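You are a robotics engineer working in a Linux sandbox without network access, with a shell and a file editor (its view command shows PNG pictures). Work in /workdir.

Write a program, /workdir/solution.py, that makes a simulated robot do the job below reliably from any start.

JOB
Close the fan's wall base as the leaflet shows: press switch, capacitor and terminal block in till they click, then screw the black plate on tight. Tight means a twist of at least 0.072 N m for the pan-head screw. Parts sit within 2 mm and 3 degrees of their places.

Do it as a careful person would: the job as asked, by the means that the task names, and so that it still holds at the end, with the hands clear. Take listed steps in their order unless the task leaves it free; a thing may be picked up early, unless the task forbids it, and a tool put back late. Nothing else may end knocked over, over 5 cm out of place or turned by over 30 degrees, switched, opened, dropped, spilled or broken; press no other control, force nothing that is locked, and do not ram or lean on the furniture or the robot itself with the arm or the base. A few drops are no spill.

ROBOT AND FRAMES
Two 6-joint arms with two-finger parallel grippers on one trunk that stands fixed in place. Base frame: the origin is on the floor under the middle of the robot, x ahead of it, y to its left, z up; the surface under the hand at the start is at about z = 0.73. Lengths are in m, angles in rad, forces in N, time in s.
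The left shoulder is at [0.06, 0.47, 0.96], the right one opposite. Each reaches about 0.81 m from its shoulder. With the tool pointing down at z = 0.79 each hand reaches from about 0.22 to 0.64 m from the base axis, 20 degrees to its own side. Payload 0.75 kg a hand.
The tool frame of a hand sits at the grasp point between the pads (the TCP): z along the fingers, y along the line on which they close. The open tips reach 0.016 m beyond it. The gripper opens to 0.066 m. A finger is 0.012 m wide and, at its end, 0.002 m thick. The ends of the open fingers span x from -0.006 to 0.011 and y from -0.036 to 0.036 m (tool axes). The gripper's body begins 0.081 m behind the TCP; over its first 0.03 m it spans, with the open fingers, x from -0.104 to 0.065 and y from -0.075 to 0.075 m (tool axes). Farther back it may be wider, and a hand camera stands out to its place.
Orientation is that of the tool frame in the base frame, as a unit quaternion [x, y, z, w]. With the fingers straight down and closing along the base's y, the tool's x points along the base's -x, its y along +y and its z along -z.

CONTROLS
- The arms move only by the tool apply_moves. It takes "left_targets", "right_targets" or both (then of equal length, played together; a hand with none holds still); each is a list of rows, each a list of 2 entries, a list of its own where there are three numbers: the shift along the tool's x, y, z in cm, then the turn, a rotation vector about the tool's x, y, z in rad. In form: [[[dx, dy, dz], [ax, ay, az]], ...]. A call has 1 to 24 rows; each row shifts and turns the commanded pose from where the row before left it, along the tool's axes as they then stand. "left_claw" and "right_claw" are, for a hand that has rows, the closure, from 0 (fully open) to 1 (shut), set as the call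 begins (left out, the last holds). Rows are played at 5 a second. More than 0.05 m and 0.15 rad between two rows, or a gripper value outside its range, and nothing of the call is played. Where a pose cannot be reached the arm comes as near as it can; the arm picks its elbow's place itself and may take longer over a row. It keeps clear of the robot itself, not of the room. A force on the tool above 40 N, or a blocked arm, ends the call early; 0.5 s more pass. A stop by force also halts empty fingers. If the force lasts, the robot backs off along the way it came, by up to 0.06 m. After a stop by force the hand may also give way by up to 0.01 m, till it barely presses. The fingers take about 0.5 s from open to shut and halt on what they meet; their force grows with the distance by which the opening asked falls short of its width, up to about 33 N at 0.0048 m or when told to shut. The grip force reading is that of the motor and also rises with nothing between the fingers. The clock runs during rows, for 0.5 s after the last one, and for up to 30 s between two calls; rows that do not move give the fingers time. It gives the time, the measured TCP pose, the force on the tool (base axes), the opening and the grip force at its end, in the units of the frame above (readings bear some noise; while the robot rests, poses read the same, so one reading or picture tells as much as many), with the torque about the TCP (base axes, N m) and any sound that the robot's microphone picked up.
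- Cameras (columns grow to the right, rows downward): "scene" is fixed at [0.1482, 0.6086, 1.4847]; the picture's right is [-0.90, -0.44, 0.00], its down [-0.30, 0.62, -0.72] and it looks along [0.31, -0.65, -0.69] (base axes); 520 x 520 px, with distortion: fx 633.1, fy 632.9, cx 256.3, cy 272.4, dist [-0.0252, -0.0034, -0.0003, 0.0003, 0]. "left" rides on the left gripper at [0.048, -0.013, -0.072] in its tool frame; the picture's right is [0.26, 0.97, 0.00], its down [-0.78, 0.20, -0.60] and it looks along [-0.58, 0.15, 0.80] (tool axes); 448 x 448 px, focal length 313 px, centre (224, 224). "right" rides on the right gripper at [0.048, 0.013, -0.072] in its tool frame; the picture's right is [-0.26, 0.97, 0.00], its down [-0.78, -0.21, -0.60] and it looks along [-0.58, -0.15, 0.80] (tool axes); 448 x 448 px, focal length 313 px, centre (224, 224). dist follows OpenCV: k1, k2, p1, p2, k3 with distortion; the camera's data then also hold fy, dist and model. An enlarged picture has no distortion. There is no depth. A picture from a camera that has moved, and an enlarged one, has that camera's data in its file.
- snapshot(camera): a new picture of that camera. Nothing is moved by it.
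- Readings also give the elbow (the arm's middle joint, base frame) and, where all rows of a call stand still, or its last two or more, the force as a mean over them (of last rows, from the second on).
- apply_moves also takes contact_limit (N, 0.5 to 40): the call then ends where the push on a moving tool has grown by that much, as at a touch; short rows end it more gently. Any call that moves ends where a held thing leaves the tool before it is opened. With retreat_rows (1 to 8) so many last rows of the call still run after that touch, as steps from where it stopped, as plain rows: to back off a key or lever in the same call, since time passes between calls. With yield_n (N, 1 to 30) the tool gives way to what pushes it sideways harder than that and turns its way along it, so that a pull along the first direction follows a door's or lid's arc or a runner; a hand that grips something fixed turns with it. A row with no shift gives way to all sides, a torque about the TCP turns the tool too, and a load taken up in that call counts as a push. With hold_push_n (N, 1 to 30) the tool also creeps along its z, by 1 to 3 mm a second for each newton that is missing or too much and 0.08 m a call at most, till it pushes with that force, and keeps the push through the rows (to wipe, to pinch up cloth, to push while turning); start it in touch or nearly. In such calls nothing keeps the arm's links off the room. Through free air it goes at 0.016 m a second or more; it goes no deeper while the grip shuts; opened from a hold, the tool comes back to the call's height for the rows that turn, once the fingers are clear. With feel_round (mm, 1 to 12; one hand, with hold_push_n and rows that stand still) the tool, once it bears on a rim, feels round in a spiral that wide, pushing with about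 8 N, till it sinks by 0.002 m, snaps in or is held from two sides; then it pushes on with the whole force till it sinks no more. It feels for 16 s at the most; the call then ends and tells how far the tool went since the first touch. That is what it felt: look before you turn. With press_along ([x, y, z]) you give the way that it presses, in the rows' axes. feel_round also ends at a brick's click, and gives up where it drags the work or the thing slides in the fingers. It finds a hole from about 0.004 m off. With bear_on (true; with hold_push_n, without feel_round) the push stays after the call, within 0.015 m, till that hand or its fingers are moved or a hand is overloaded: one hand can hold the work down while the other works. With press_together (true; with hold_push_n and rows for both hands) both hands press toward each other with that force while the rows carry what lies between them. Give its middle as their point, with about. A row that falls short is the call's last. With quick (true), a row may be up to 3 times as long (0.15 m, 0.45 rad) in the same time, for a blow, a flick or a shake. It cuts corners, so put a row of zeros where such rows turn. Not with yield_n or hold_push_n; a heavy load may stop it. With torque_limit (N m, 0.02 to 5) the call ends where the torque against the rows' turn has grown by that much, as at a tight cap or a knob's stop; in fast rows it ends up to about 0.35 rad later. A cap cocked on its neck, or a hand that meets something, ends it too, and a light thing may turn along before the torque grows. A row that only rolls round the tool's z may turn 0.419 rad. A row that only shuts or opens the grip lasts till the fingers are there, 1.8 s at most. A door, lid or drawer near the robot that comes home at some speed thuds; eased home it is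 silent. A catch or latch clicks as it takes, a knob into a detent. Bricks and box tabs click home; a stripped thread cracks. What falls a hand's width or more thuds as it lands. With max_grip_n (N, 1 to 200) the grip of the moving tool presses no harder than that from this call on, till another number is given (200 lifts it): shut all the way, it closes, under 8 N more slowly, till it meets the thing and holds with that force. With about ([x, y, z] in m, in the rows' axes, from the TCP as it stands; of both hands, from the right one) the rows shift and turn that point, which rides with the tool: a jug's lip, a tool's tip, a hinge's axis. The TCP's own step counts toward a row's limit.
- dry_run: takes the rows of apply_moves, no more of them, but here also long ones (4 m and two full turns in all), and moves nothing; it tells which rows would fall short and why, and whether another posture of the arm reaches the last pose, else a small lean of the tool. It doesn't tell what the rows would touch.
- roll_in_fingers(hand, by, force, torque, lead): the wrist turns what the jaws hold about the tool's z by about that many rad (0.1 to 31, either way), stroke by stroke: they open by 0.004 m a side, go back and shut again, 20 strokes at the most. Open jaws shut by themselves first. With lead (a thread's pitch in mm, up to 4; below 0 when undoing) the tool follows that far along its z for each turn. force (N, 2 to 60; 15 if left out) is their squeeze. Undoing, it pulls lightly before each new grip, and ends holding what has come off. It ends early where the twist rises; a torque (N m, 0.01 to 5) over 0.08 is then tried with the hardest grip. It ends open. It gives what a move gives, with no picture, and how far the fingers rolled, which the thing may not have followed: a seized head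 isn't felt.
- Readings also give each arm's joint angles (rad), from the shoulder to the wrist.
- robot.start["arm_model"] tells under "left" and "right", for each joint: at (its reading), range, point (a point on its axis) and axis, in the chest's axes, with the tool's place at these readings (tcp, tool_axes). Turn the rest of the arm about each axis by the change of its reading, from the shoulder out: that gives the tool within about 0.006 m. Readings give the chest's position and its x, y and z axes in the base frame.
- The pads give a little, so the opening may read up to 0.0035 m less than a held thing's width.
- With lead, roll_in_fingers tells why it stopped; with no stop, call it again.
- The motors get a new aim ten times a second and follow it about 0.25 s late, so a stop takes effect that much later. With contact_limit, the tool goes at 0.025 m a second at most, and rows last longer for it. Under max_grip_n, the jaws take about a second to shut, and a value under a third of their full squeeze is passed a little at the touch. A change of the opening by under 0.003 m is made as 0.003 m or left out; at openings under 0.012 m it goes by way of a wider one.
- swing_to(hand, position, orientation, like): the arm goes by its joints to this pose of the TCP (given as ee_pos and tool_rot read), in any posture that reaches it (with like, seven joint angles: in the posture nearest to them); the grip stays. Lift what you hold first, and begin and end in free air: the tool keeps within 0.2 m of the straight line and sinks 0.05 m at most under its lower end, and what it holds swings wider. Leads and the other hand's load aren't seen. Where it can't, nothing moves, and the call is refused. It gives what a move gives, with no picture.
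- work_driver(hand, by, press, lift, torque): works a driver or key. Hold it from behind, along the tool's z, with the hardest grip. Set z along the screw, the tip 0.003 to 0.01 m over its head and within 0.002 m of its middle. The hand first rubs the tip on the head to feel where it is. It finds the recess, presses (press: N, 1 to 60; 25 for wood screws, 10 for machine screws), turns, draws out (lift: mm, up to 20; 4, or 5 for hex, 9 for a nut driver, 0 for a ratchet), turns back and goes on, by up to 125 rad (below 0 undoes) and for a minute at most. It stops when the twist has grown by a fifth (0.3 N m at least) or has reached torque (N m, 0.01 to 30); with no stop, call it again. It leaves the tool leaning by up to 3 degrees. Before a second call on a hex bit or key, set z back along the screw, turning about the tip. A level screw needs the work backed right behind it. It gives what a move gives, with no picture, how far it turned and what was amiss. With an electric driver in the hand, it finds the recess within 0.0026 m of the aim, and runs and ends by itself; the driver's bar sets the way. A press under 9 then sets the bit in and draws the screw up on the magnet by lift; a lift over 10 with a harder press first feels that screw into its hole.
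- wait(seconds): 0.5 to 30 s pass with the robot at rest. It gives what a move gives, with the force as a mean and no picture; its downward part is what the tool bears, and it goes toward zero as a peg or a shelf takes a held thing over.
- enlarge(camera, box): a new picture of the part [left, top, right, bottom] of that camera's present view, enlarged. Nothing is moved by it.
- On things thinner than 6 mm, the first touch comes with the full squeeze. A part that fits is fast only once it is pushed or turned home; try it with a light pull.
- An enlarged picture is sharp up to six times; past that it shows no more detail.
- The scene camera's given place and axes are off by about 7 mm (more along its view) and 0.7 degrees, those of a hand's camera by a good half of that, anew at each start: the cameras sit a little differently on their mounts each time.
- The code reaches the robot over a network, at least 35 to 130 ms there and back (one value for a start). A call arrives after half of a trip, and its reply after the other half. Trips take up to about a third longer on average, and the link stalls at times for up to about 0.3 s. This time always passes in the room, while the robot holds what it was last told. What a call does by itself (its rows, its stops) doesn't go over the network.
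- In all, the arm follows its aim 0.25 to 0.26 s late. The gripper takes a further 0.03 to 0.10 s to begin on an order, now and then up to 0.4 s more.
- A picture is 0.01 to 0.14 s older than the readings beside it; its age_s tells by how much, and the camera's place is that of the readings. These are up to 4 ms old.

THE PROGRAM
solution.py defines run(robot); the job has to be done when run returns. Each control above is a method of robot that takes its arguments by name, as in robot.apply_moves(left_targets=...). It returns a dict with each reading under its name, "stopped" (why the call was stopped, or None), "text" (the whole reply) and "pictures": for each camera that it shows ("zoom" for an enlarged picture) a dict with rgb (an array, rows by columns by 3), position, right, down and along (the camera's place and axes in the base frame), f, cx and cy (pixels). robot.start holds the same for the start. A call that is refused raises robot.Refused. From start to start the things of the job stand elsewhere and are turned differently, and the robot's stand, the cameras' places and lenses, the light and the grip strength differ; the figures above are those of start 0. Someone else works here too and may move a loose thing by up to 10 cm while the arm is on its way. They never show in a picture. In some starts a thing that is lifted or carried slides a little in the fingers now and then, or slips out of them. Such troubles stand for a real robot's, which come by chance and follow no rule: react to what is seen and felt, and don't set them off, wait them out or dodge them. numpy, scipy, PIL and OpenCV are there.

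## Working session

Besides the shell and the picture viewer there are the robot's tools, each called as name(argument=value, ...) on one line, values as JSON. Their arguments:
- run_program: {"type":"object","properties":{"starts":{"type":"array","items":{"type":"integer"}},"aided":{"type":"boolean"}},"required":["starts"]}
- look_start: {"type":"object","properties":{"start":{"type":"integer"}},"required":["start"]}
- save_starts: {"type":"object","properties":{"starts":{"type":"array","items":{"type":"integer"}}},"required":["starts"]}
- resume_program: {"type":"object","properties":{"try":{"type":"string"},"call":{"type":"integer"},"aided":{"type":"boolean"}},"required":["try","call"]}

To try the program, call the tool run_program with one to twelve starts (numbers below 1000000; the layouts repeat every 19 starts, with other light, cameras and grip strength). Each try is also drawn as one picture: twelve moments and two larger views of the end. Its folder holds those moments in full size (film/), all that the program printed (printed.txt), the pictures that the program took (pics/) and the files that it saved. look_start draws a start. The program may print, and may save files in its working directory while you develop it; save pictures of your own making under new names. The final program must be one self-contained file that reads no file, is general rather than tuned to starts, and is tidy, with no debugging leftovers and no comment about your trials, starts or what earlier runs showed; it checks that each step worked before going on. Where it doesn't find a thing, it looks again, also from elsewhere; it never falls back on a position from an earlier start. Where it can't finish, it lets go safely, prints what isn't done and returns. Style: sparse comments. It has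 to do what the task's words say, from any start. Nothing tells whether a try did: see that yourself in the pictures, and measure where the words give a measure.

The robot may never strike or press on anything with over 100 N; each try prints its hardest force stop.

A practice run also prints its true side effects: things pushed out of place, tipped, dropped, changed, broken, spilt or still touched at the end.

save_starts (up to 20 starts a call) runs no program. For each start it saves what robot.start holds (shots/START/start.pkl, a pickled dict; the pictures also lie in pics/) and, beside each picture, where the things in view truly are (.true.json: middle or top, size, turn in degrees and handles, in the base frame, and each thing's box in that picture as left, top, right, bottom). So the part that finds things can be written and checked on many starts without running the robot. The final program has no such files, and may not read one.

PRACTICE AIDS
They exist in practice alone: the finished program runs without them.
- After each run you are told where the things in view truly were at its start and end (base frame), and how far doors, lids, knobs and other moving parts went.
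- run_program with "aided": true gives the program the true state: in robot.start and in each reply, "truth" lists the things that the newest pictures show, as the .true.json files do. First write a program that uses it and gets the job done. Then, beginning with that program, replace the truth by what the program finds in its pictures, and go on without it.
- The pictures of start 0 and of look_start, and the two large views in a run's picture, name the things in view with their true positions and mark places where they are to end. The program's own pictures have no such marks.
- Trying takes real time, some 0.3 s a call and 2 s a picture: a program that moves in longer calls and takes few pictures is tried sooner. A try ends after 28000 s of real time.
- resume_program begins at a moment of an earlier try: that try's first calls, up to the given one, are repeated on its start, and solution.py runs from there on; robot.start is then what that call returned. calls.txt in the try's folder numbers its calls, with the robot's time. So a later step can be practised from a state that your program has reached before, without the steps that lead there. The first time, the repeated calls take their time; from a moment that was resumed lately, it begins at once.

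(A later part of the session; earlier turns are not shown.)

```bash
cd /workdir && cat lib/c_vision.py lib/d_things.py
```

```text
# Pictures

def sample(image, uv):
    flat = np.asarray(uv, np.float32).reshape(-1, 2)
    grid = np.vstack([flat, np.zeros((512 - len(flat) % 512, 2), np.float32)]).reshape(-1, 512, 2)
    values = cv2.remap(image, grid, None, cv2.INTER_LINEAR, borderMode=cv2.BORDER_REPLICATE)
    return values.reshape((-1,) + image.shape[2:])[:len(flat)].reshape(uv.shape[:-1] + image.shape[2:])


def blur(image, sigma):
    return cv2.GaussianBlur(image, (0, 0), sigma)


def finger_sections(gap, side):
    """Corners of a finger's cross-sections, from its tip to its root, in the tool's frame."""
    sections = ((15.4, -1.2, 8.6, 0, 2.4), (-25, -16, 16.8, 4, 19.8), (-42, -22, 21, 6, 27), (-50, -25, 27, 6.5, 29),
                (-58, -27, 28, 7, 30), (-81, -24, 22, 8, 32))
    return np.array([box((x0, x1), side * (np.array((y0, y1)) + gap / 2 / MM), (z,)) for z, x0, x1, y0, y1 in sections])


TONES = {
    "light": lambda r, g, b, level: (b / level) ** 1.3,
    "dark": lambda r, g, b, level: -((r + g + b) / 3 / level) ** 1.3,
    "grey": lambda r, g, b, level: np.clip(np.log((b + 12) / (r + 12)), -0.45, -0.05) * 2.5,
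    "yellow": lambda r, g, b, level: (r + g - 2.8 * b) / 2 / level,
    "blue": lambda r, g, b, level: (b - r) / level,
    "any": lambda r, g, b, level: np.log(np.dstack([r + 20, b + 20, ((b + 15) / (r + 15)) ** 1.5])) * 0.6,
}


class View:
    """A picture with its camera's pose."""

    def __init__(self, picture, pose, white=1.0):
        self.rgb = picture["rgb"].astype(np.float32) / white
        self.size = len(self.rgb)
        self.f = picture["f"]
        self.centre = np.array([picture["cx"], picture["cy"]]) - 0.5
        self.pose = pose
        self.hidden = np.zeros(self.rgb.shape[:2], np.uint8)
        self.tones = {}

    def tone(self, name):
        if name not in self.tones:
            self.tones[name] = TONES[name](*cv2.split(blur(self.rgb, 0.8)), blur(self.rgb.mean(2), 9) + 15)
        return self.tones[name]

    def detail(self, points):
        """How sharply the picture changes at some points."""
        if "detail" not in self.tones:
            scale = self.scale(points.mean(0)) * MM
            slope = np.gradient(blur(self.tone("any"), 0.2 * scale), axis=(0, 1))
            self.tones["detail"] = blur(np.minimum(np.sqrt(np.square(slope).sum((0, 3))) * scale, 0.5), 0.7 * scale)
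        return sample(self.tones["detail"], self.project(points))

    def local(self, points):
        return (points - self.pose[:3, 3]) @ self.pose[:3, :3]

    def project(self, points):
        v = self.local(points)
        return self.centre + self.f * v[..., :2] / np.maximum(v[..., 2:], 0.004)

    def scale(self, point):
        """Pixels per metre at a point."""
        return self.f / max(self.local(point)[2], 0.01)

    def rays(self, uv):
        v = (np.asarray(uv) - self.centre) / self.f
        return np.concatenate([v, np.ones(v.shape[:-1] + (1,))], -1) @ self.pose[:3, :3].T

    def on_level(self, uv, z):
        rays = self.rays(uv)
        return self.pose[:3, 3] + rays * (z - self.pose[2, 3]) / np.minimum(rays[..., 2:], -1e-3)

    def mask(self, solids, grow=0):
        mask = np.zeros_like(self.hidden)
        for corners in solids:
            uv = np.clip(self.project(corners), -2e4, 2e4)
            cv2.fillConvexPoly(mask, cv2.convexHull(np.round(uv * 8).astype(np.int32)), 1, shift=3)
        if grow >= 1:
            mask = cv2.dilate(mask, cv2.getStructuringElement(cv2.MORPH_ELLIPSE, (2 * int(grow) + 1,) * 2))
        return mask

    def hide_fingers(self, tool, gap, margin):
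        pieces = [carry(tool, s[i:i + 2].reshape(-1, 3))
                  for s in (finger_sections(gap, -1), finger_sections(gap, 1)) for i in range(4)]
        self.hidden = self.mask(pieces, 2 + min(margin * self.f / 0.09, 25))

    def shows(self, uv, border=1):
        inside = (uv.min(-1) >= border) & (uv.max(-1) < self.size - 1 - border)
        u = np.clip(uv, 0, self.size - 1).astype(int)
        return inside & (self.hidden[u[..., 1], u[..., 0]] == 0)

    def find_edges(self, points, tangents, tone, reach):
        """Where, across each edge, the tone rises most toward its left; with normals and strengths."""
        uv = self.project(points)
        along = unit(self.project(points + 1e-4 * tangents) - uv)
        normal = np.c_[along[:, 1], -along[:, 0]]
        steps = np.linspace(-reach - 1, reach + 1, int(min(4 * reach, 40)) + 5)
        across = uv[:, None] + normal[:, None] * steps[:, None]
        profile = sum(sample(self.tone(tone), across + k * along[:, None]) for k in (-1.2, 0, 1.2)) / 3
        spacing = steps[1] - steps[0]
        rise, steps = (profile[:, 2:] - profile[:, :-2]) / (2 * spacing), steps[1:-1]
        rise = norm(rise) if rise.ndim == 3 else rise
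        peaks = (rise[:, 1:-1] >= rise[:, 2:]) & (rise[:, 1:-1] >= rise[:, :-2])
        k = np.argmax(peaks * rise[:, 1:-1] * np.exp(-0.5 * (steps[1:-1] / reach) ** 2), 1) + 1
        i = np.arange(len(k))
        a, b, c = rise[i, k - 1], rise[i, k], rise[i, k + 1]
        offset = steps[k] + spacing * np.clip(0.5 * (a - c) / np.minimum(a - 2 * b + c, -1e-9), -1, 1)
        found = uv + normal * offset[:, None]
        return found, normal, b * peaks[i, k - 1] * self.shows(found)


def fit(edges, views, T, spread, reaches, guess=None, floor=0.025):
    """Fit a model's pose to the edges in some views.

    edges(view, T) lists (tone, points and tangents in the model's frame); spread is the covariance of T, as a twist
    in that frame; reaches are the search widths in m. Gives the pose, its information and the share of edges met.
    """
    first, prior = T, np.linalg.inv(spread)
    T = T if guess is None else guess
    information, share = np.zeros((6, 6)), 0.0
    for reach in reaches:
        matches, total = [], 0
        for view in views:
            for tone, E in edges(view, T):
                E = E[view.shows(view.project(carry(T, E[:, :3])), 3)]
                if len(E):
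                    points = carry(T, E[:, :3])
                    pixels = max(1.5, reach * view.scale(points.mean(0)))
                    found, normal, strength = view.find_edges(points, E[:, 3:] @ T[:3, :3].T, tone, pixels)
                    ok = strength > floor
                    matches.append((view, E[ok, :3], found[ok], normal[ok], pixels))
                    total += len(E)
        if total < 8:
            return T, np.zeros((6, 6)), 0.0
        for _ in range(3):
            information, gradient, met = np.zeros((6, 6)), np.zeros(6), 0
            for view, P, found, normal, pixels in matches:
                v = view.local(carry(T, P))
                miss = ((view.centre + view.f * v[:, :2] / v[:, 2:] - found) * normal).sum(1)
                pull = np.c_[normal, -(normal * v[:, :2]).sum(1) / v[:, 2]] * view.f / v[:, 2:]
                pull = pull @ view.pose[:3, :3].T @ T[:3, :3]
                J = np.c_[pull, np.cross(P, pull)]
                weight = 1 / (1 + (3 * miss / pixels) ** 2) ** 1.5 / (0.5 * pixels) ** 2
                information += J.T @ (J * weight[:, None])
                gradient += J.T @ (miss * weight)
                met += (abs(miss) < 0.6 * pixels).sum()
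            T = T @ from_twist(-np.linalg.solve(information + prior, gradient + prior @ twist(inv(first) @ T)))
        share = met / total
    return T, information, share


def spread_of(shift, turn):
    return np.diag(np.r_[np.ones(3) * shift, np.ones(3) * turn] ** 2)


def spread_along(T, axes, sigmas):
    """The spread of a pose, given along the axes of another frame."""
    R = block_diag(*[T[:3, :3].T @ axes[:3, :3]] * 2)
    return R @ np.diag(sigmas) ** 2 @ R.T


def finger_edges(gap):
    edges = []
    for side in (-1, 1):
        corners = np.array([(16.8, 19.7, -25), (8.8, 2.9, 14.2), (7.6, -0.1, 15.35), (-0.2, -0.1, 15.4),
                            (-1.85, 0.1, 13.6), (-23.2, 6.13, -45)])
        corners = (corners + Y * gap / 2 / MM) * (1, side, 1)
        E = np.vstack([line(corners[0], corners[1], 24), line(corners[2], corners[3], 12), line(corners[4], corners[5], 36)])
        edges.append(E if side > 0 else reverse(E))
    return np.vstack(edges)


def match_fingers(view, edges):
    """The shift of the tool under which its fingers' outline lies best on a view's edges."""
    tone = blur(view.tone("dark"), 1.5)
    steps = np.arange(-9, 9.1, 0.9) * MM
    shifts = np.array(list(itertools.product(steps, repeat=3)))
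    uv = view.project(edges[::2, :3] + shifts[:, None])
    along = unit(view.project(edges[::2, :3] + 1e-4 * edges[::2, 3:]) - view.project(edges[::2, :3]))
    normal = 2 * np.c_[along[:, 1], -along[:, 0]]
    rise = np.clip(sample(tone, uv + normal) - sample(tone, uv - normal), -0.3, 0.3)
    return frame(shifts[np.argmax((rise * view.shows(uv)).sum(1))])


def silhouette(view, T, solids, spacing=5):
    """Each convex solid's share of the outline of their union, as edges in the model's frame."""
    hulls = []
    for corners in solids:
        uv = view.project(carry(T, corners))
        order = cv2.convexHull(uv.astype(np.float32), clockwise=True, returnPoints=False)[:, 0]
        hulls.append((corners[order], uv[order]))
    edges = []
    for i, (corners, uv) in enumerate(hulls):
        run = np.r_[0, np.cumsum(norm(np.roll(uv, -1, 0) - uv))]
        at = np.arange(spacing / 2, min(run[-1], 4000), spacing)
        k = np.searchsorted(run, at) - 1
        side = (np.roll(corners, -1, 0) - corners)[k]
        points = corners[k] + side * ((at - run[k]) / (run[k + 1] - run[k]))[:, None]
        seen, keep = view.project(carry(T, points)), np.ones(len(at), bool)
        for _, other in hulls[:i] + hulls[i + 1:]:
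            along = unit(np.roll(other, -1, 0) - other)
            keep &= ((seen[:, None] - other) * np.c_[along[:, 1], -along[:, 0]]).sum(-1).min(1) < -1
        edges.append(np.c_[points, unit(side)][keep])
    return edges


def overhead(view, centre, half, pitch):
    """Pixels of a view under a level square grid: rows run along y, columns along x."""
    steps = np.arange(-half, half + pitch / 2, pitch)
    points = np.stack(np.broadcast_arrays(steps[None], steps[:, None], 0.0), -1) + centre
    return points, view.project(points)


def match_level(view, solids, tone, poses, top, window, pitch=2 * MM):
    """Slide each pose level through a window; gives the one whose outline lies best on edges, and its score."""
    best, half, n = (0.0, poses[0]), window + 0.17, int(window / pitch)
    for z in {round(T[2, 3], 4) for T in poses}:
        centre = np.r_[poses[0][:2, 3], z + top]
        points, uv = overhead(view, centre, half, pitch)
        image = blur(sample(view.tone(tone), uv), 1.2)
        seen = cv2.erode(view.shows(uv).astype(np.uint8), np.ones((5, 5)))
        slope = np.stack(np.gradient(image)[::-1], -1) * seen[..., None]
        slope /= norm(slope)[..., None] + 0.04
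        for T in (T for T in poses if round(T[2, 3], 4) == z):
            E = np.vstack(silhouette(view, T, solids, 8 * MM * view.scale(centre)))
            a, b = (view.on_level(view.project(carry(T, E[:, :3] + k * E[:, 3:])), centre[2]) for k in (0, MM))
            cells = np.clip(np.round((a - points[0, 0])[:, :2] / pitch), n, len(image) - n - 1).astype(int)
            inward = unit(np.cross(Z, b - a))[:, :2].astype(np.float32)
            score = sum(slope[v - n:v + n + 1, u - n:u + n + 1] @ w for (u, v), w in zip(cells, inward)) / len(E)
            v, u = np.unravel_index(score.argmax(), score.shape)
            if score.max() > best[0]:
                best = score.max(), moved(T, np.array([u - n, v - n, 0]) * pitch)
    return best[1], best[0]


def edge_maps(view, tone, centre, pitch, half):
    """How plainly the tone rises in each of 16 directions, on a grid of pixels round a point."""
    step = pitch * view.scale(centre)
    uv = view.project(centre) + step * np.dstack(np.meshgrid(*[np.arange(-half, half + 1)] * 2))
    image = np.atleast_3d(sample(blur(view.tone(tone), 0.6 * step), uv))
    slope = np.stack(np.gradient(image, axis=(0, 1))[::-1], -1)
    size, seen = np.sqrt((slope ** 2).sum((2, 3))), cv2.erode(view.shows(uv).astype(np.uint8), np.ones((3, 3)))
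    maps = []
    for a in np.arange(16) * np.pi / 8:
        rise = slope @ heading(a)[:2]
        rise = norm(rise) if image.shape[2] > 1 else np.maximum(rise[..., 0], 0)
        plain = np.where(seen, (rise / (size + 1e-6)) ** 6 * size / (size + 0.05), 0.3)
        maps.append(blur(plain.astype(np.float32), 0.7))
    return maps


def match(views, edges, poses, size, window, pitch):
    """Shift each pose through a window; gives the scores and the poses that lie best on the views' edges, best first."""
    centre, n = poses[0][:3, 3], int(norm(np.array(window)) / pitch) + 1
    half = n + int(size / pitch)
    shifts = np.stack(np.meshgrid(*[np.arange(-w, w + 1e-6, 1.5 * pitch) for w in window]), -1).reshape(-1, 3)
    totals = np.zeros((len(poses), len(shifts)), np.float32)
    for view in views:
        maps, origin, step = {}, view.project(centre), pitch * view.scale(centre)
        column, row = np.clip(np.round((view.project(centre + shifts) - origin) / step) + n, 0, 2 * n).astype(int).T
        for T, total in zip(poses, totals):
            score, count = np.zeros((2 * n + 1,) * 2, np.float32), 0
            for tone, E in edges(view, T):
                if tone not in maps:
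                    maps[tone] = edge_maps(view, tone, centre, pitch, half)
                a, b = (view.project(carry(T, E[:, :3] + k * E[:, 3:])) for k in (0, 1e-4))
                ways = np.round(np.arctan2(a[:, 0] - b[:, 0], b[:, 1] - a[:, 1]) * 8 / np.pi).astype(int)
                for (u, v), way in zip(np.clip(np.round((a - origin) / step) + half, n, 2 * half - n).astype(int), ways):
                    score += maps[tone][way % 16][v - n:v + n + 1, u - n:u + n + 1]
                count += len(E)
            total += cv2.dilate(score, np.ones((3, 3)))[row, column] / (count + 4) / len(views)
    best = [(total.max(), moved(T, shifts[total.argmax()])) for T, total in zip(poses, totals)]
    return sorted(best, key=lambda item: -item[0])


def blobs(view, tone, sigma, floor, covered):
    """Pixels where a tone stands out from its surroundings, the strongest first."""
    image, seen = view.tone(tone), (1 - (view.hidden | covered)).astype(np.float32)
    near, far = (blur(image * seen, s) / (blur(seen, s) + 0.01) for s in (sigma, 2.5 * sigma))
    response = (near - far) * (blur(seen, sigma) > 0.7)
    v, u = np.nonzero((response > floor) & (response == cv2.dilate(response, np.ones((int(3 * sigma) | 1,) * 2))))
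    log("blobs", tone, np.sort(response[v, u])[::-1][:8])  # dbg
    return np.c_[u, v][np.argsort(-response[v, u])]
# The things of the job. The housing's frame lies on the table under the middle of its rim, y toward the wide end.

RIM, BOSS_TOP, SEAT_FLOOR = 62, 57, 30
BOSSES = ((-43, 92), (43, 92), (-22, -98), (22, -98))


def pear(inset, z, n=1):
    """Edges along the housing's outline, inset by some mm."""
    wide, narrow = np.array([0, 60.5, z]), np.array([0, -84.5, z])
    slant = np.arcsin(24 / 145)
    right, left, R, r = heading(-slant), heading(np.pi + slant), 68 - inset, 44 - inset
    return np.vstack([arc(wide, R, 30 * n, -slant, np.pi + slant), line(wide + R * left, narrow + r * left, 18 * n),
                      arc(narrow, r, 18 * n, np.pi + slant, 2 * np.pi - slant),
                      line(narrow + r * right, wide + R * right, 18 * n)])


SHELL = np.vstack([pear(0, RIM)[:, :3], pear(2, 19)[:, :3]])


def open_housing_edges(filled):
    edges = [pear(0, RIM, 2)]
    for x, y in BOSSES:
        edges += [arc(np.array([x, y, BOSS_TOP]), 6.5, 16), reverse(arc(np.array([x, y, BOSS_TOP]), 4, 14))]
    for y, offset in ((60.5, 11.5), (6, 12.5), (-48, 14.5))[filled:]:
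        edges += [reverse(oblong(0, y + side * offset, SEAT_FLOOR, 3, 3, 3)) for side in (-1, 1)]
    return np.vstack(edges)


def find_shell(view, expected, spread, unsure):
    """A rough pose of the housing from its outline."""
    turns = np.arange(-2.5, 2.6, 0.25 if spread[5, 5] > 0.01 else 0.5) * min(np.sqrt(spread[5, 5]), 0.15)
    lifts = np.arange(-2, 3) * min(np.sqrt(spread[2, 2]), 0.012)
    guess = expected
    for window in (min(3 * unsure + 0.01, 0.2), 0.012):
        poses = [flat_frame(*guess[:2, 3], yaw_of(expected) + a, TABLE + z) for a in turns for z in lifts]
        guess, _ = match_level(view, [SHELL], "grey", poses, RIM * MM, window)
    return fit(lambda v, T: [("grey", *silhouette(v, T, [SHELL]))], [view], expected, spread, np.array([7, 5, 3]) * MM, guess)[0]


BOARD_TOP, STRIP_TOP, STAND_TOP = 9, 19, 29
PLANK = box((-95, 95), (-445, 415), (0, BOARD_TOP))
STRIP = box((-18, 8), (182.5, 327.5), (BOARD_TOP, STRIP_TOP))
STAND = box((42, 68), (177, 203), (BOARD_TOP, STAND_TOP))
STAND_HOLE = np.array([55, 190, STAND_TOP])


def board_edges(view, T):
    """The board's upper edges that face away from the camera, and the holes in its fixtures."""
    rim = oblong(0, -15, BOARD_TOP, 95, 430, 70)
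    rim = rim[(np.cross(Z, rim[:, 3:]) * (carry(inv(T), view.pose[:3, 3]) - rim[:, :3])).sum(1) > 0]
    holes = [arc(np.array([-5, 195 + 40 * i, STRIP_TOP]), 2.6, 10) for i in range(4)] + [arc(STAND_HOLE, 3.9, 12)]
    return [("light", rim[abs(rim[:, 1]) > 0.15]), ("dark", np.vstack(holes))]


DRIVER = [box((-66, -58), (186, 290), (14, 24)), box((-79, -45), (286, 395), (BOARD_TOP, 40))]
FIXTURES = [PLANK, STRIP, STAND, *DRIVER, box((-86, -38), (330, 370), (15,)), box((-11, 11), (128, 142), (39,)),
            *(drum(13, (39,), side * x, y) for side in (-1, 1) for x, y in ((72, 60), (46, -103)))]
INSIDE = [pear(0, 24)[:, :3], box((-14, 14), (-150, -128), (55,)), *(drum(6.5, (BOSS_TOP,), *boss) for boss in BOSSES),
          box((-21, 21), (39, 82), (38,)), box((-12, 12), (-72, 28), (38,))]


PLATE_TOP = 60
HANGER = box((-15, 15), (-15, 35), (PLATE_TOP, 75))
LID = [np.vstack([pear(3.5, z)[:, :3] for z in (BOSS_TOP, PLATE_TOP)]), HANGER]
LID_EDGES = [("dark", pear(3.5, PLATE_TOP, 2)), ("light", oblong(0, 80, 60.3, 15, 28, 12))]
CLOSED_EDGES = [("light", pear(0, RIM, 2)), ("dark", pear(3.1, RIM - 1.2, 2)), LID_EDGES[1]]
```

```bash
cd /workdir && cat lib/d_types.py lib/e_world.py lib/g_bench.py
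```

```text
BITE = 1.5 * MM


def turn(v):
    return frame(R=rot(v))


def grips_round(axis, width, spots):
    """Tool poses that close along an axis with the fingertips at the spots, from all sides; each with its width."""
    across = np.roll(axis, 1)
    return [(frame(spot, rot(axis * a) @ np.c_[np.cross(way * axis, across), way * axis, across]) @ frame(BITE * Z - TIP), width)
            for spot in spots for way in (1, -1) for a in np.arange(0, 360, 5) * DEG]


class Kind:
    """A sort of small thing. Its frame lies in its middle, z up as it is fitted, y along the housing."""

    def __init__(self, name, solids, tones, pitch, blob):
        self.name, self.solids, self.tones, self.pitch, self.blob = name, solids, tones, pitch, blob
        self.corners = np.vstack(solids)
        self.size = norm(self.corners).max()

    def set_grips(self, grips):
        self.grips, self.widths = (np.array(column) for column in zip(*grips))
        self.fitting = abs(self.grips[:, 2, 1]) < 0.5

    def edges(self, view, T, spacing=1.5):
        return list(zip(self.tones, silhouette(view, T, self.solids, spacing * self.pitch * view.scale(T[:3, 3]))))

    def refine(self, views, T, spread=spread_of(2 * MM, 0.15), widest=None, sunk=0.0):
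        """Fit a pose to the views, but for what lies below the level that the thing is sunk in."""
        def edges(view, T):
            return [(tone, E[carry(T, E[:, :3])[:, 2] > sunk]) for tone, E in self.edges(view, T)]

        return fit(edges, views, T, spread, np.geomspace(widest or 3 * self.pitch, 0.8 * self.pitch, 7))

    def search_in_fingers(self, views, T, tool, spread):
        """The pose of a held thing that may have slid or turned between the pads, and how well it fits."""
        pivot = moved(tool, tool[:3, :3] @ TIP)
        poses = [pivot @ turn(Y * a) @ inv(pivot) @ T for a in np.array([0, *np.outer(range(7, 60, 7), (1, -1)).ravel()]) * DEG]
        ranked = match(views, self.rough, poses, 1.6 * self.size, np.full(3, 5 * MM), self.pitch)
        T, _, share = max((self.refine(views, pose, spread) for _, pose in ranked[:3]), key=lambda result: result[2])
        return T, share

    def search(self, views, centre, window):
        """The best pose near a place, and how well it meets the views' edges."""
        poses = [moved(T, centre) for T in self.attitudes]
        ranked = match(views, self.rough, poses, 1.15 * self.reach, window, self.pitch)
        fits = [self.refine(views, self.right_way_up(views, T)[0]) for _, T in ranked[:5]]
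        T, _, share = max(fits, key=lambda result: result[2])
        return T, share, ranked[0][0]


class Part(Kind):
    plain, give = 0.25, 0.0

    def __init__(self, name, half, tone, solids, marks, seat, turns=2, clasps=(0, 1, 2)):
        super().__init__(name, solids, [tone] * len(solids), MM, (tone, 7 * MM, 0.1))
        self.half, self.marks = np.array(half) * MM, marks
        self.body, self.reach = box(*[(-h, h) for h in half]), norm(self.half)
        self.seat = frame(np.array([0, seat, SEAT_FLOOR + half[2]]) * MM)
        self.spins = [turn(Z * 2 * np.pi * i / turns) for i in range(turns)]
        sides = [turn(X * np.pi / 2), turn(Y * np.pi / 2)][:4 // turns]
        leans = [np.eye(4)] + [turn(heading(a) * tilt) for tilt in (0.3, 0.6) for a in np.arange(0, 6.2, 0.3 / tilt)]
        self.attitudes = [turn(Z * yaw) @ lean @ rest for rest in [np.eye(4), *sides] for lean in leans
                          for yaw in np.arange(0, 180, 9) * DEG]
        self.rests = [(T, T) for T in sides + [np.eye(4)] * (turns == 2)]
        self.set_grips([grip for i in clasps for grip in grips_round(np.eye(3)[i], 2 * self.half[i], self.spots(i))])

    def spots(self, axis):
        room = np.clip(self.half - 6 * MM, 0, 6 * MM) * (np.arange(3) != axis)
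        return np.unique(np.vstack([np.diag(room), -np.diag(room), 0 * room]), axis=0)

    def at_rest(self, T):
        k = abs(T[2, :3]).argmax()
        return np.eye(3)[k] * np.sign(T[2, k])

    def body_in(self, view, T):
        """Above 1 where the inside of its outline has its colour."""
        inside = view.mask([carry(T, 0.8 * self.body)]) > view.hidden
        r, g, b = np.median(view.rgb[inside], axis=0) + 5 if inside.sum() > 20 else (1, 1, 0.6)
        return {"dark": b / r / 0.66 * min(1, 150 / g), "yellow": g / b / 1.7, "blue": b / r / 1.2}[self.tones[0]]

    def rough(self, view, T):
        return [(self.tones[0], *silhouette(view, T, [self.body], 3 * MM * view.scale(T[:3, 3])))]

    def right_way_up(self, views, T):
        """Of a pose and its upturned twin, the one whose marks show more detail; and by how much."""
        scores = []
        for pose in (T, T @ turn(X * np.pi)):
            score = 0.0
            for view in views:
                eye = carry(inv(pose), view.pose[:3, 3])
                for normal, points in self.marks:
                    facing, places = unit(eye - points.mean(0)) @ normal, carry(pose, points)
                    if facing > 0.3:
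                        score += facing * np.mean((view.detail(places) - 0.08) * view.shows(view.project(places)))
            scores.append(score)
        return (T if scores[0] > scores[1] else T @ turn(X * np.pi)), abs(scores[0] - scores[1])


class Screw(Kind):
    plain, give = 0.3, 2 * MM

    def __init__(self):
        head = np.vstack([drum(4.5, (3.8, 6.4)), drum(3.4, (8,))])
        super().__init__("screw", [head, np.vstack([drum(2.35, (3.8, -7.2)), drum(1.75, (-8.2,))])], ["any"] * 2, 0.45 * MM,
                         ("light", 2.2 * MM, 0.04))
        self.reach = self.size
        self.spins = [turn(Z * a) for a in np.arange(0, 360, 15) * DEG]
        self.attitudes = [turn(Z * yaw) @ turn(X * tilt) for tilt in np.array([10, 30, 48, 63, 78, 93, 108, 124, 145, 175]) * DEG
                          for yaw in np.arange(0, 2 * np.pi, 9 * DEG / np.sin(tilt))]
        self.rests = [(turn(X * tilt * DEG), turn(X * 78 * DEG)) for tilt in (78, 100, 120)]
        self.set_grips(grips_round(X, 9 * MM, [Z * 5 * MM]) + grips_round(Z, 16 * MM, [0 * Z]))

    def at_rest(self, T):
        return -Z if T[2, 2] < -0.9 else unit(T[2, :3] * (1, 1, 0)) * np.sin(78 * DEG) + Z * np.cos(78 * DEG)

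    def body_in(self, view, T):
        """Above 1 where the inside of its outline glitters."""
        points = carry(T, np.outer(np.arange(-6, 7), Z * MM))
        return np.percentile(view.detail(points) * view.shows(view.project(points)), 30) / 0.17

    def rough(self, view, T):
        return self.edges(view, T, 3)

    def right_way_up(self, views, T):
        """The pose, spun so that its x lies level."""
        return T @ turn(Z * np.arctan2(-T[2, 0], T[2, 1])), np.inf


def on_both_faces(x, ys, zs):
    return [(side * X, box((side * x,), ys, zs)) for side in (-1, 1)]


SWITCH = Part("switch", (16.8, 16.8, 9.8), "dark",
              [box((-16.8, 16.8), (-16.8, 16.8), (-9.8, 9.8)), drum(12, (9.8, 13)), drum(3, (-9.8, -27.5), n=12)],
              [(Z, drum(12.5, (11,), n=16)), *((heading(a), drum(3, (-19, -23, -27), n=4)) for a in np.arange(4) * np.pi / 2)],
              60.5, turns=4, clasps=(0, 1))
SWITCH.tones[2], SWITCH.blob = "any", ("grey", 7 * MM, 0.1)
CAPACITOR = Part("capacitor", (6.9, 17.9, 11.9), "yellow", [box((-6.9, 6.9), (-17.9, 17.9), (-11.9, 11.9))],
                 on_both_faces(7, range(-13, 14, 2), (5.5, 7.5)), 6)
TERMINAL = Part("terminal block", (8, 20, 11), "blue",
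                [box((-8, 8), (-20, 20), (-11, 6)), *(box((-8, 8), (y - 1, y + 1), (6, 11)) for y in (-19, -6.3, 6.3, 19))],
                [(Z, box((-3, 0, 3), range(-16, 17, 2), (8,))), *on_both_faces(8, range(-16, 17, 2), (6, 7.5))], -48)
SCREW = Screw()
PARTS = SWITCH, CAPACITOR, TERMINAL


class Thing:
    def __init__(self, kind, pose):
        self.kind, self.pose = kind, pose

    @property
    def place(self):
        return self.pose[:3, 3]

    def solids(self):
        return [carry(self.pose, corners) for corners in self.kind.solids]
# What stands in the way

def hull_points(corners, spacing):
    """Points on the faces of a box."""
    low, high = corners.min(0), corners.max(0)
    grid = np.array(list(itertools.product(*(np.linspace(a, b, 2 + int((b - a) / spacing)) for a, b in zip(low, high)))))
    return grid[(np.isclose(grid, low) | np.isclose(grid, high)).any(1)]


def finger_points(gap):
    """Points on the fingers' ends, and on the rest of them."""
    ends, rest = [], []
    for side in (-1, 1):
        sections = finger_sections(gap, side)
        rings = np.concatenate([sections, (sections[:, [0, 1, 3, 2]] + sections[:, [1, 3, 2, 0]]) / 2], 1)
        ends += list(np.linspace(rings[0], rings[1], 12))
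        rest += list(rings[1:]) + list((rings[1:-1] + rings[2:]) / 2)
    return np.vstack(ends), np.vstack(rest)


GRIPPER = (box((-27, 20), (-75, 75), (-81, -112)), box((-104, -58), (-32, 32), (-90, -135)),
           box((40, 64), (-24, 24), (-70, -92)))
BODY = np.vstack([hull_points(corners, 0.016) for corners in GRIPPER])
BULK = np.vstack([*GRIPPER, box((4,), (-25, 25), (10, -35))])


class World:
    """A map of heights over the table."""

    ORIGIN, CELLS = np.array([0.0, -0.8]), (1600, 1000)

    def __init__(self):
        self.heights = np.full(self.CELLS, TABLE, np.float32)
        self.add(box((0, 185), (-600, 600), (855,)))
        self.finish()

    def copy(self):
        twin = World.__new__(World)
        twin.heights = self.heights.copy()
        return twin

    def cells(self, points):
        return (points[..., :2] - self.ORIGIN) / MM

    def add(self, corners, wall=0):
        """Raise the map to the top of a convex solid, or of a wall of some mm along its outline."""
        uv = self.cells(corners)
        low = np.clip(uv.min(0) - wall - 2, 0, None).astype(int)
        patch = self.heights[low[1]:max(int(uv[:, 1].max()) + wall + 3, 0), low[0]:max(int(uv[:, 0].max()) + wall + 3, 0)]
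        if patch.size:
            mask, hull = np.zeros(patch.shape, np.uint8), cv2.convexHull(np.round((uv - low) * 8).astype(np.int32))
            if wall:
                cv2.polylines(mask, [hull], True, 1, wall - 1, shift=3)
            else:
                cv2.fillConvexPoly(mask, hull, 1, shift=3)
            patch[mask > 0] = np.maximum(patch[mask > 0], corners[:, 2].max())

    def finish(self):
        self.near, self.wide = (cv2.dilate(self.heights, np.ones((n, n), np.uint8)) for n in (3, 13))
        return self

    def level(self, points, heights=None):
        uv = np.clip(self.cells(points) + 0.5, 0, np.array(self.CELLS[::-1]) - 1).astype(int)
        return (self.heights if heights is None else heights)[uv[..., 1], uv[..., 0]]

    def above(self, points, wide=False):
        return points[..., 2] - self.level(points, self.wide if wide else self.near)

    def rooms(self, tools, gap):
        """The height over the map of the fingers' ends, and of the rest of the gripper, at these poses."""
        ends, rest = finger_points(gap)
        return self.above(carry(tools, ends)).min(1), self.above(carry(tools, np.vstack([rest, BODY])), True).min(1)

    def room(self, tools, gap):
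        ends, rest = self.rooms(tools, gap)
        return np.minimum(ends, rest - 4 * MM)

    def hides(self, point, sights):
        """Which sights to a point the map blocks."""
        return (self.above(point - sights[:, None] * np.arange(24, 120, 3)[:, None] * MM, True) < 0).any(1)
# What lies where

class Bench:
    """Knows the things on the table, and looks for them."""

    def __init__(self, robot):
        self.robot, self.rig = robot, Rig(robot)
        self.home = None
        self.loose, self.fitted = [], []
        self.plate, self.closed = None, False
        self.lost = None

    def chart(self, without=None):
        """Redraw the map of heights from what is known."""
        rig, world = self.rig, World()
        home = rig.board if self.home is None else self.home
        places = [carry(inv(home), thing.place) / MM for thing in self.loose]
        foot = max([120] + [min(x + 25, 150) for x, y, _ in places if y < 250])
        for z in range(20, 290, 20):
            world.add(carry(home, box((foot + 0.33 * (z - 20), 400), (-300, 240), (z,))))
        for ys in ((255, 520), (-560, -270)):
            world.add(carry(home, box((max(foot, 140), 400), ys, (60,))))
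        for corners in FIXTURES:
            world.add(carry(rig.board, corners))
        for corners in INSIDE + (LID if self.closed else []):
            world.add(carry(rig.housing, corners))
        world.add(carry(rig.housing, pear(1.5, RIM)[:, :3]), wall=4)
        for corners in self.solids(without) + ([] if self.plate is None else [carry(self.plate, solid) for solid in LID]):
            world.add(corners)
        rig.world = world.finish()

    def solids(self, without=None):
        return ([carry(self.rig.housing, corners) for thing in self.fitted for corners in thing.solids()]
                + [corners for thing in self.loose if thing is not without for corners in thing.solids()])

    def housing_edges(self, view, T):
        if self.closed:
            return CLOSED_EDGES
        return [("light", open_housing_edges(len(self.fitted)))]

    def view_housing(self, arm, distance, **wishes):
        middle = carry(self.rig.housing, Z * 0.05)
        shot = self.rig.look(arm, middle, distance, **wishes)
        shot.whole()
        shot.zoom(middle, 0.12)
        seen = self.rig.register(shot, self.housing_edges)
        if seen and arm.white.min() == 1:
            view = shot.views[-1]
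            uv = view.project(carry(self.rig.housing, box((-32, -26, 26, 32), range(-30, 70, 5), (21,))))
            colour = np.median(sample(view.rgb, uv[view.shows(uv)]), axis=0)
            arm.white = colour / colour.mean()
            log("white", arm.white, colour)  # dbg
        self.chart()
        return seen

    def find_housing(self, arm, looks=1):
        """Measure the housing's place anew, from farther off each time that it is not where it was."""
        sides = Z, (-0.5, -0.5 * arm.sign, 1), (-0.4, 0.3 * arm.sign, 1)
        misses = 0
        self.rig.unsettle(3 * MM, 0.015, MM)
        for side in sides * 3:
            if self.view_housing(arm, 0.24 + 0.02 * misses, side=side):
                looks -= 1
                if looks <= 0:
                    return
            else:
                misses, looks = misses + 1, 2
                self.rig.unsettle(0.012 * misses, 0.05 * misses, MM)
        raise Trouble("the housing is nowhere to be seen")

    def glance(self, arm):
        """Correct the housing's place from where a hand stands, past what it holds."""
        shot = Shot(self.robot, arm)
        view = shot.whole()
        view.hidden |= view.mask([carry(shot.tool, arm.held)], 6)
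        self.rig.unsettle(MM, 0.005, 0.5 * MM)
        self.rig.register(shot, self.housing_edges)
        keep(self.rig, shot, "glance")  # dbg

    def has_fitted(self, kind):
        return any(thing.kind is kind for thing in self.fitted)

    def missing(self, kind):
        return (4 if kind is SCREW else 1) - sum(thing.kind is kind for thing in self.loose + self.fitted)

    def notice(self, shot, kind, anywhere):
        """Add the things of a kind that a shot newly shows; unless they may be anywhere, off the housing only."""
        rig, view = self.rig, shot.views[0]
        tone, size, floor = kind.blob
        known = [*(carry(rig.board, corners) for corners in DRIVER), *self.solids()] + [carry(rig.housing, SHELL)] * (not anywhere)
        scale = view.f / (view.pose[2, 3] - TABLE)
        covered = view.mask(known, 2 * MM * scale)
        for tone in sorted({tone, kind.tones[0] if anywhere and kind is not SCREW else tone}):
            for uv in blobs(view, tone, size * scale, floor, covered)[:3 + 2 * self.missing(kind) + 4 * anywhere]:
                ray = np.vstack([view.on_level(uv, TABLE + z * MM + 0.5 * kind.reach) for z in range(62 if anywhere else 19, -1, -1)])
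                place = ray[np.argmax(ray[:, 2] - 0.5 * kind.reach < rig.world.level(ray) + MM)]
                ground = rig.world.level(place)
                on_table = place[0] > 0.19 and place[1] < self.home[1, 3] + 0.57
                if not (self.missing(kind) and (on_table or ground > TABLE + MM) and ground < TABLE + (0.065 if anywhere else 0.035)):
                    continue
                zoom = shot.zoom(place, 1.8 * kind.size)
                pose, share, score = kind.search([zoom], place, (0.6 * kind.reach, 0.6 * kind.reach, 0))
                log("notice", kind.name, place * 1000, "share %.2f score %.2f body %.2f" % (share, score, kind.body_in(zoom, pose)), near_truth(pose))  # dbg
                new = all(norm(thing.place - pose[:3, 3]) > 6 * MM for thing in self.loose)
                if new and share > 0.5 and score > kind.plain and kind.body_in(zoom, pose) > 1:
                    self.loose.append(Thing(kind, pose))
                    self.chart()

    def survey(self, done):
        """Look over the table from place after place, first where a thing was lost, till enough is found."""
        rig = self.rig
        spots = [carry(rig.board, (0, y, 0.015)) for y in (0.19, 0.33)]
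        spots += [np.array([x, self.home[1, 3] + y, 0.745]) for x in (self.home[0, 3] + 0.09, 0.28) for y in (0.2, 0.34)]
        spots += [carry(rig.board, (x, y, 0.015)) for y in (0.26, 0.1, 0.4, -0.06) for x in (0.11, -0.11)]
        if self.lost is not None:
            near = np.r_[self.lost[:2], min(rig.world.level(self.lost), TABLE + 0.06) + 0.01]
            spots += [carry(rig.housing, (0, y, 0.04)) for y in (0.06, -0.06)]
            spots = [near] + sorted(spots, key=lambda spot: norm(spot - near))
        for side, spot in itertools.product((Z, (-0.4, 0.4, 1), (0.2, -0.5, 1)), spots):
            if done():
                return
            shot = rig.look(rig.left, spot, 0.25, side=side)
            shot.whole()
            rig.register(shot, board_edges, BOARD)
            self.chart()
            for kind in (*PARTS, SCREW):
                if self.missing(kind):
                    self.notice(shot, kind, self.lost is not None and self.closed == (kind is SCREW))
            keep(rig, shot, "survey")  # dbg

    def locate(self, thing):
        """Measure a thing's pose from several sides. Tells whether it is still there."""
        rig, kind, views, sights = self.rig, thing.kind, [], []
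        self.chart(thing)
        for side in (Z, (-0.7, 0.4, 1), (-0.4, -0.7, 1), (0.6, 0.3, 0.8), (-1, 0, 0.7)):
            shot = rig.look(rig.left, thing.place, 0.16, side=side, avoid=sights)
            views.append(shot.zoom(thing.place, 1.3 * kind.size + 0.01))
            keep(rig, shot, "close", kind=kind.name, pose=thing.pose)  # dbg
            sights.append(unit(thing.place - views[-1].pose[:3, 3]))
            if len(views) >= 3:
                pose, share, score = kind.search(views, thing.place, (0.01, 0.01, 0.012))
                sure = kind.right_way_up(views, pose)[1]
                log("locate", kind.name, pose[:3, 3] * 1000, pose[:3, 2], "share %.2f score %.2f sure %.2f" % (share, score, sure), near_truth(pose))  # dbg
                if share < 0.4:
                    break
                if share > 0.55 and sure > 0.1 or len(views) == 5:
                    thing.pose = self.grounded(kind, pose)
                    return True
        self.loose.remove(thing)
        self.lost = thing.place
        self.chart()
        return False

    def grounded(self, kind, pose):
        """A measured pose, made to rest on what lies under it."""
        tilt = np.cross(kind.at_rest(pose), pose[2, :3])
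        if norm(tilt) < 5 * DEG:
            pose = pose @ turn(tilt)
        corners = carry(pose, kind.corners)
        gaps = corners[:, 2] - self.rig.world.level(corners)
        gaps = gaps[abs(gaps) < 4 * MM]
        log("grounded", norm(tilt) / DEG, gaps.min() / MM if len(gaps) else None)  # dbg
        return moved(pose, -Z * gaps.min()) if len(gaps) else pose

    def find(self, kind):
        """A loose thing of a kind, freshly measured."""
        for _ in range(5):
            self.survey(lambda: any(thing.kind is kind for thing in self.loose))
            thing = next((thing for thing in self.loose if thing.kind is kind), None)
            if thing is None:
                break
            if self.locate(thing):
                return thing
        raise Trouble(f"the {kind.name} is nowhere to be seen")
```

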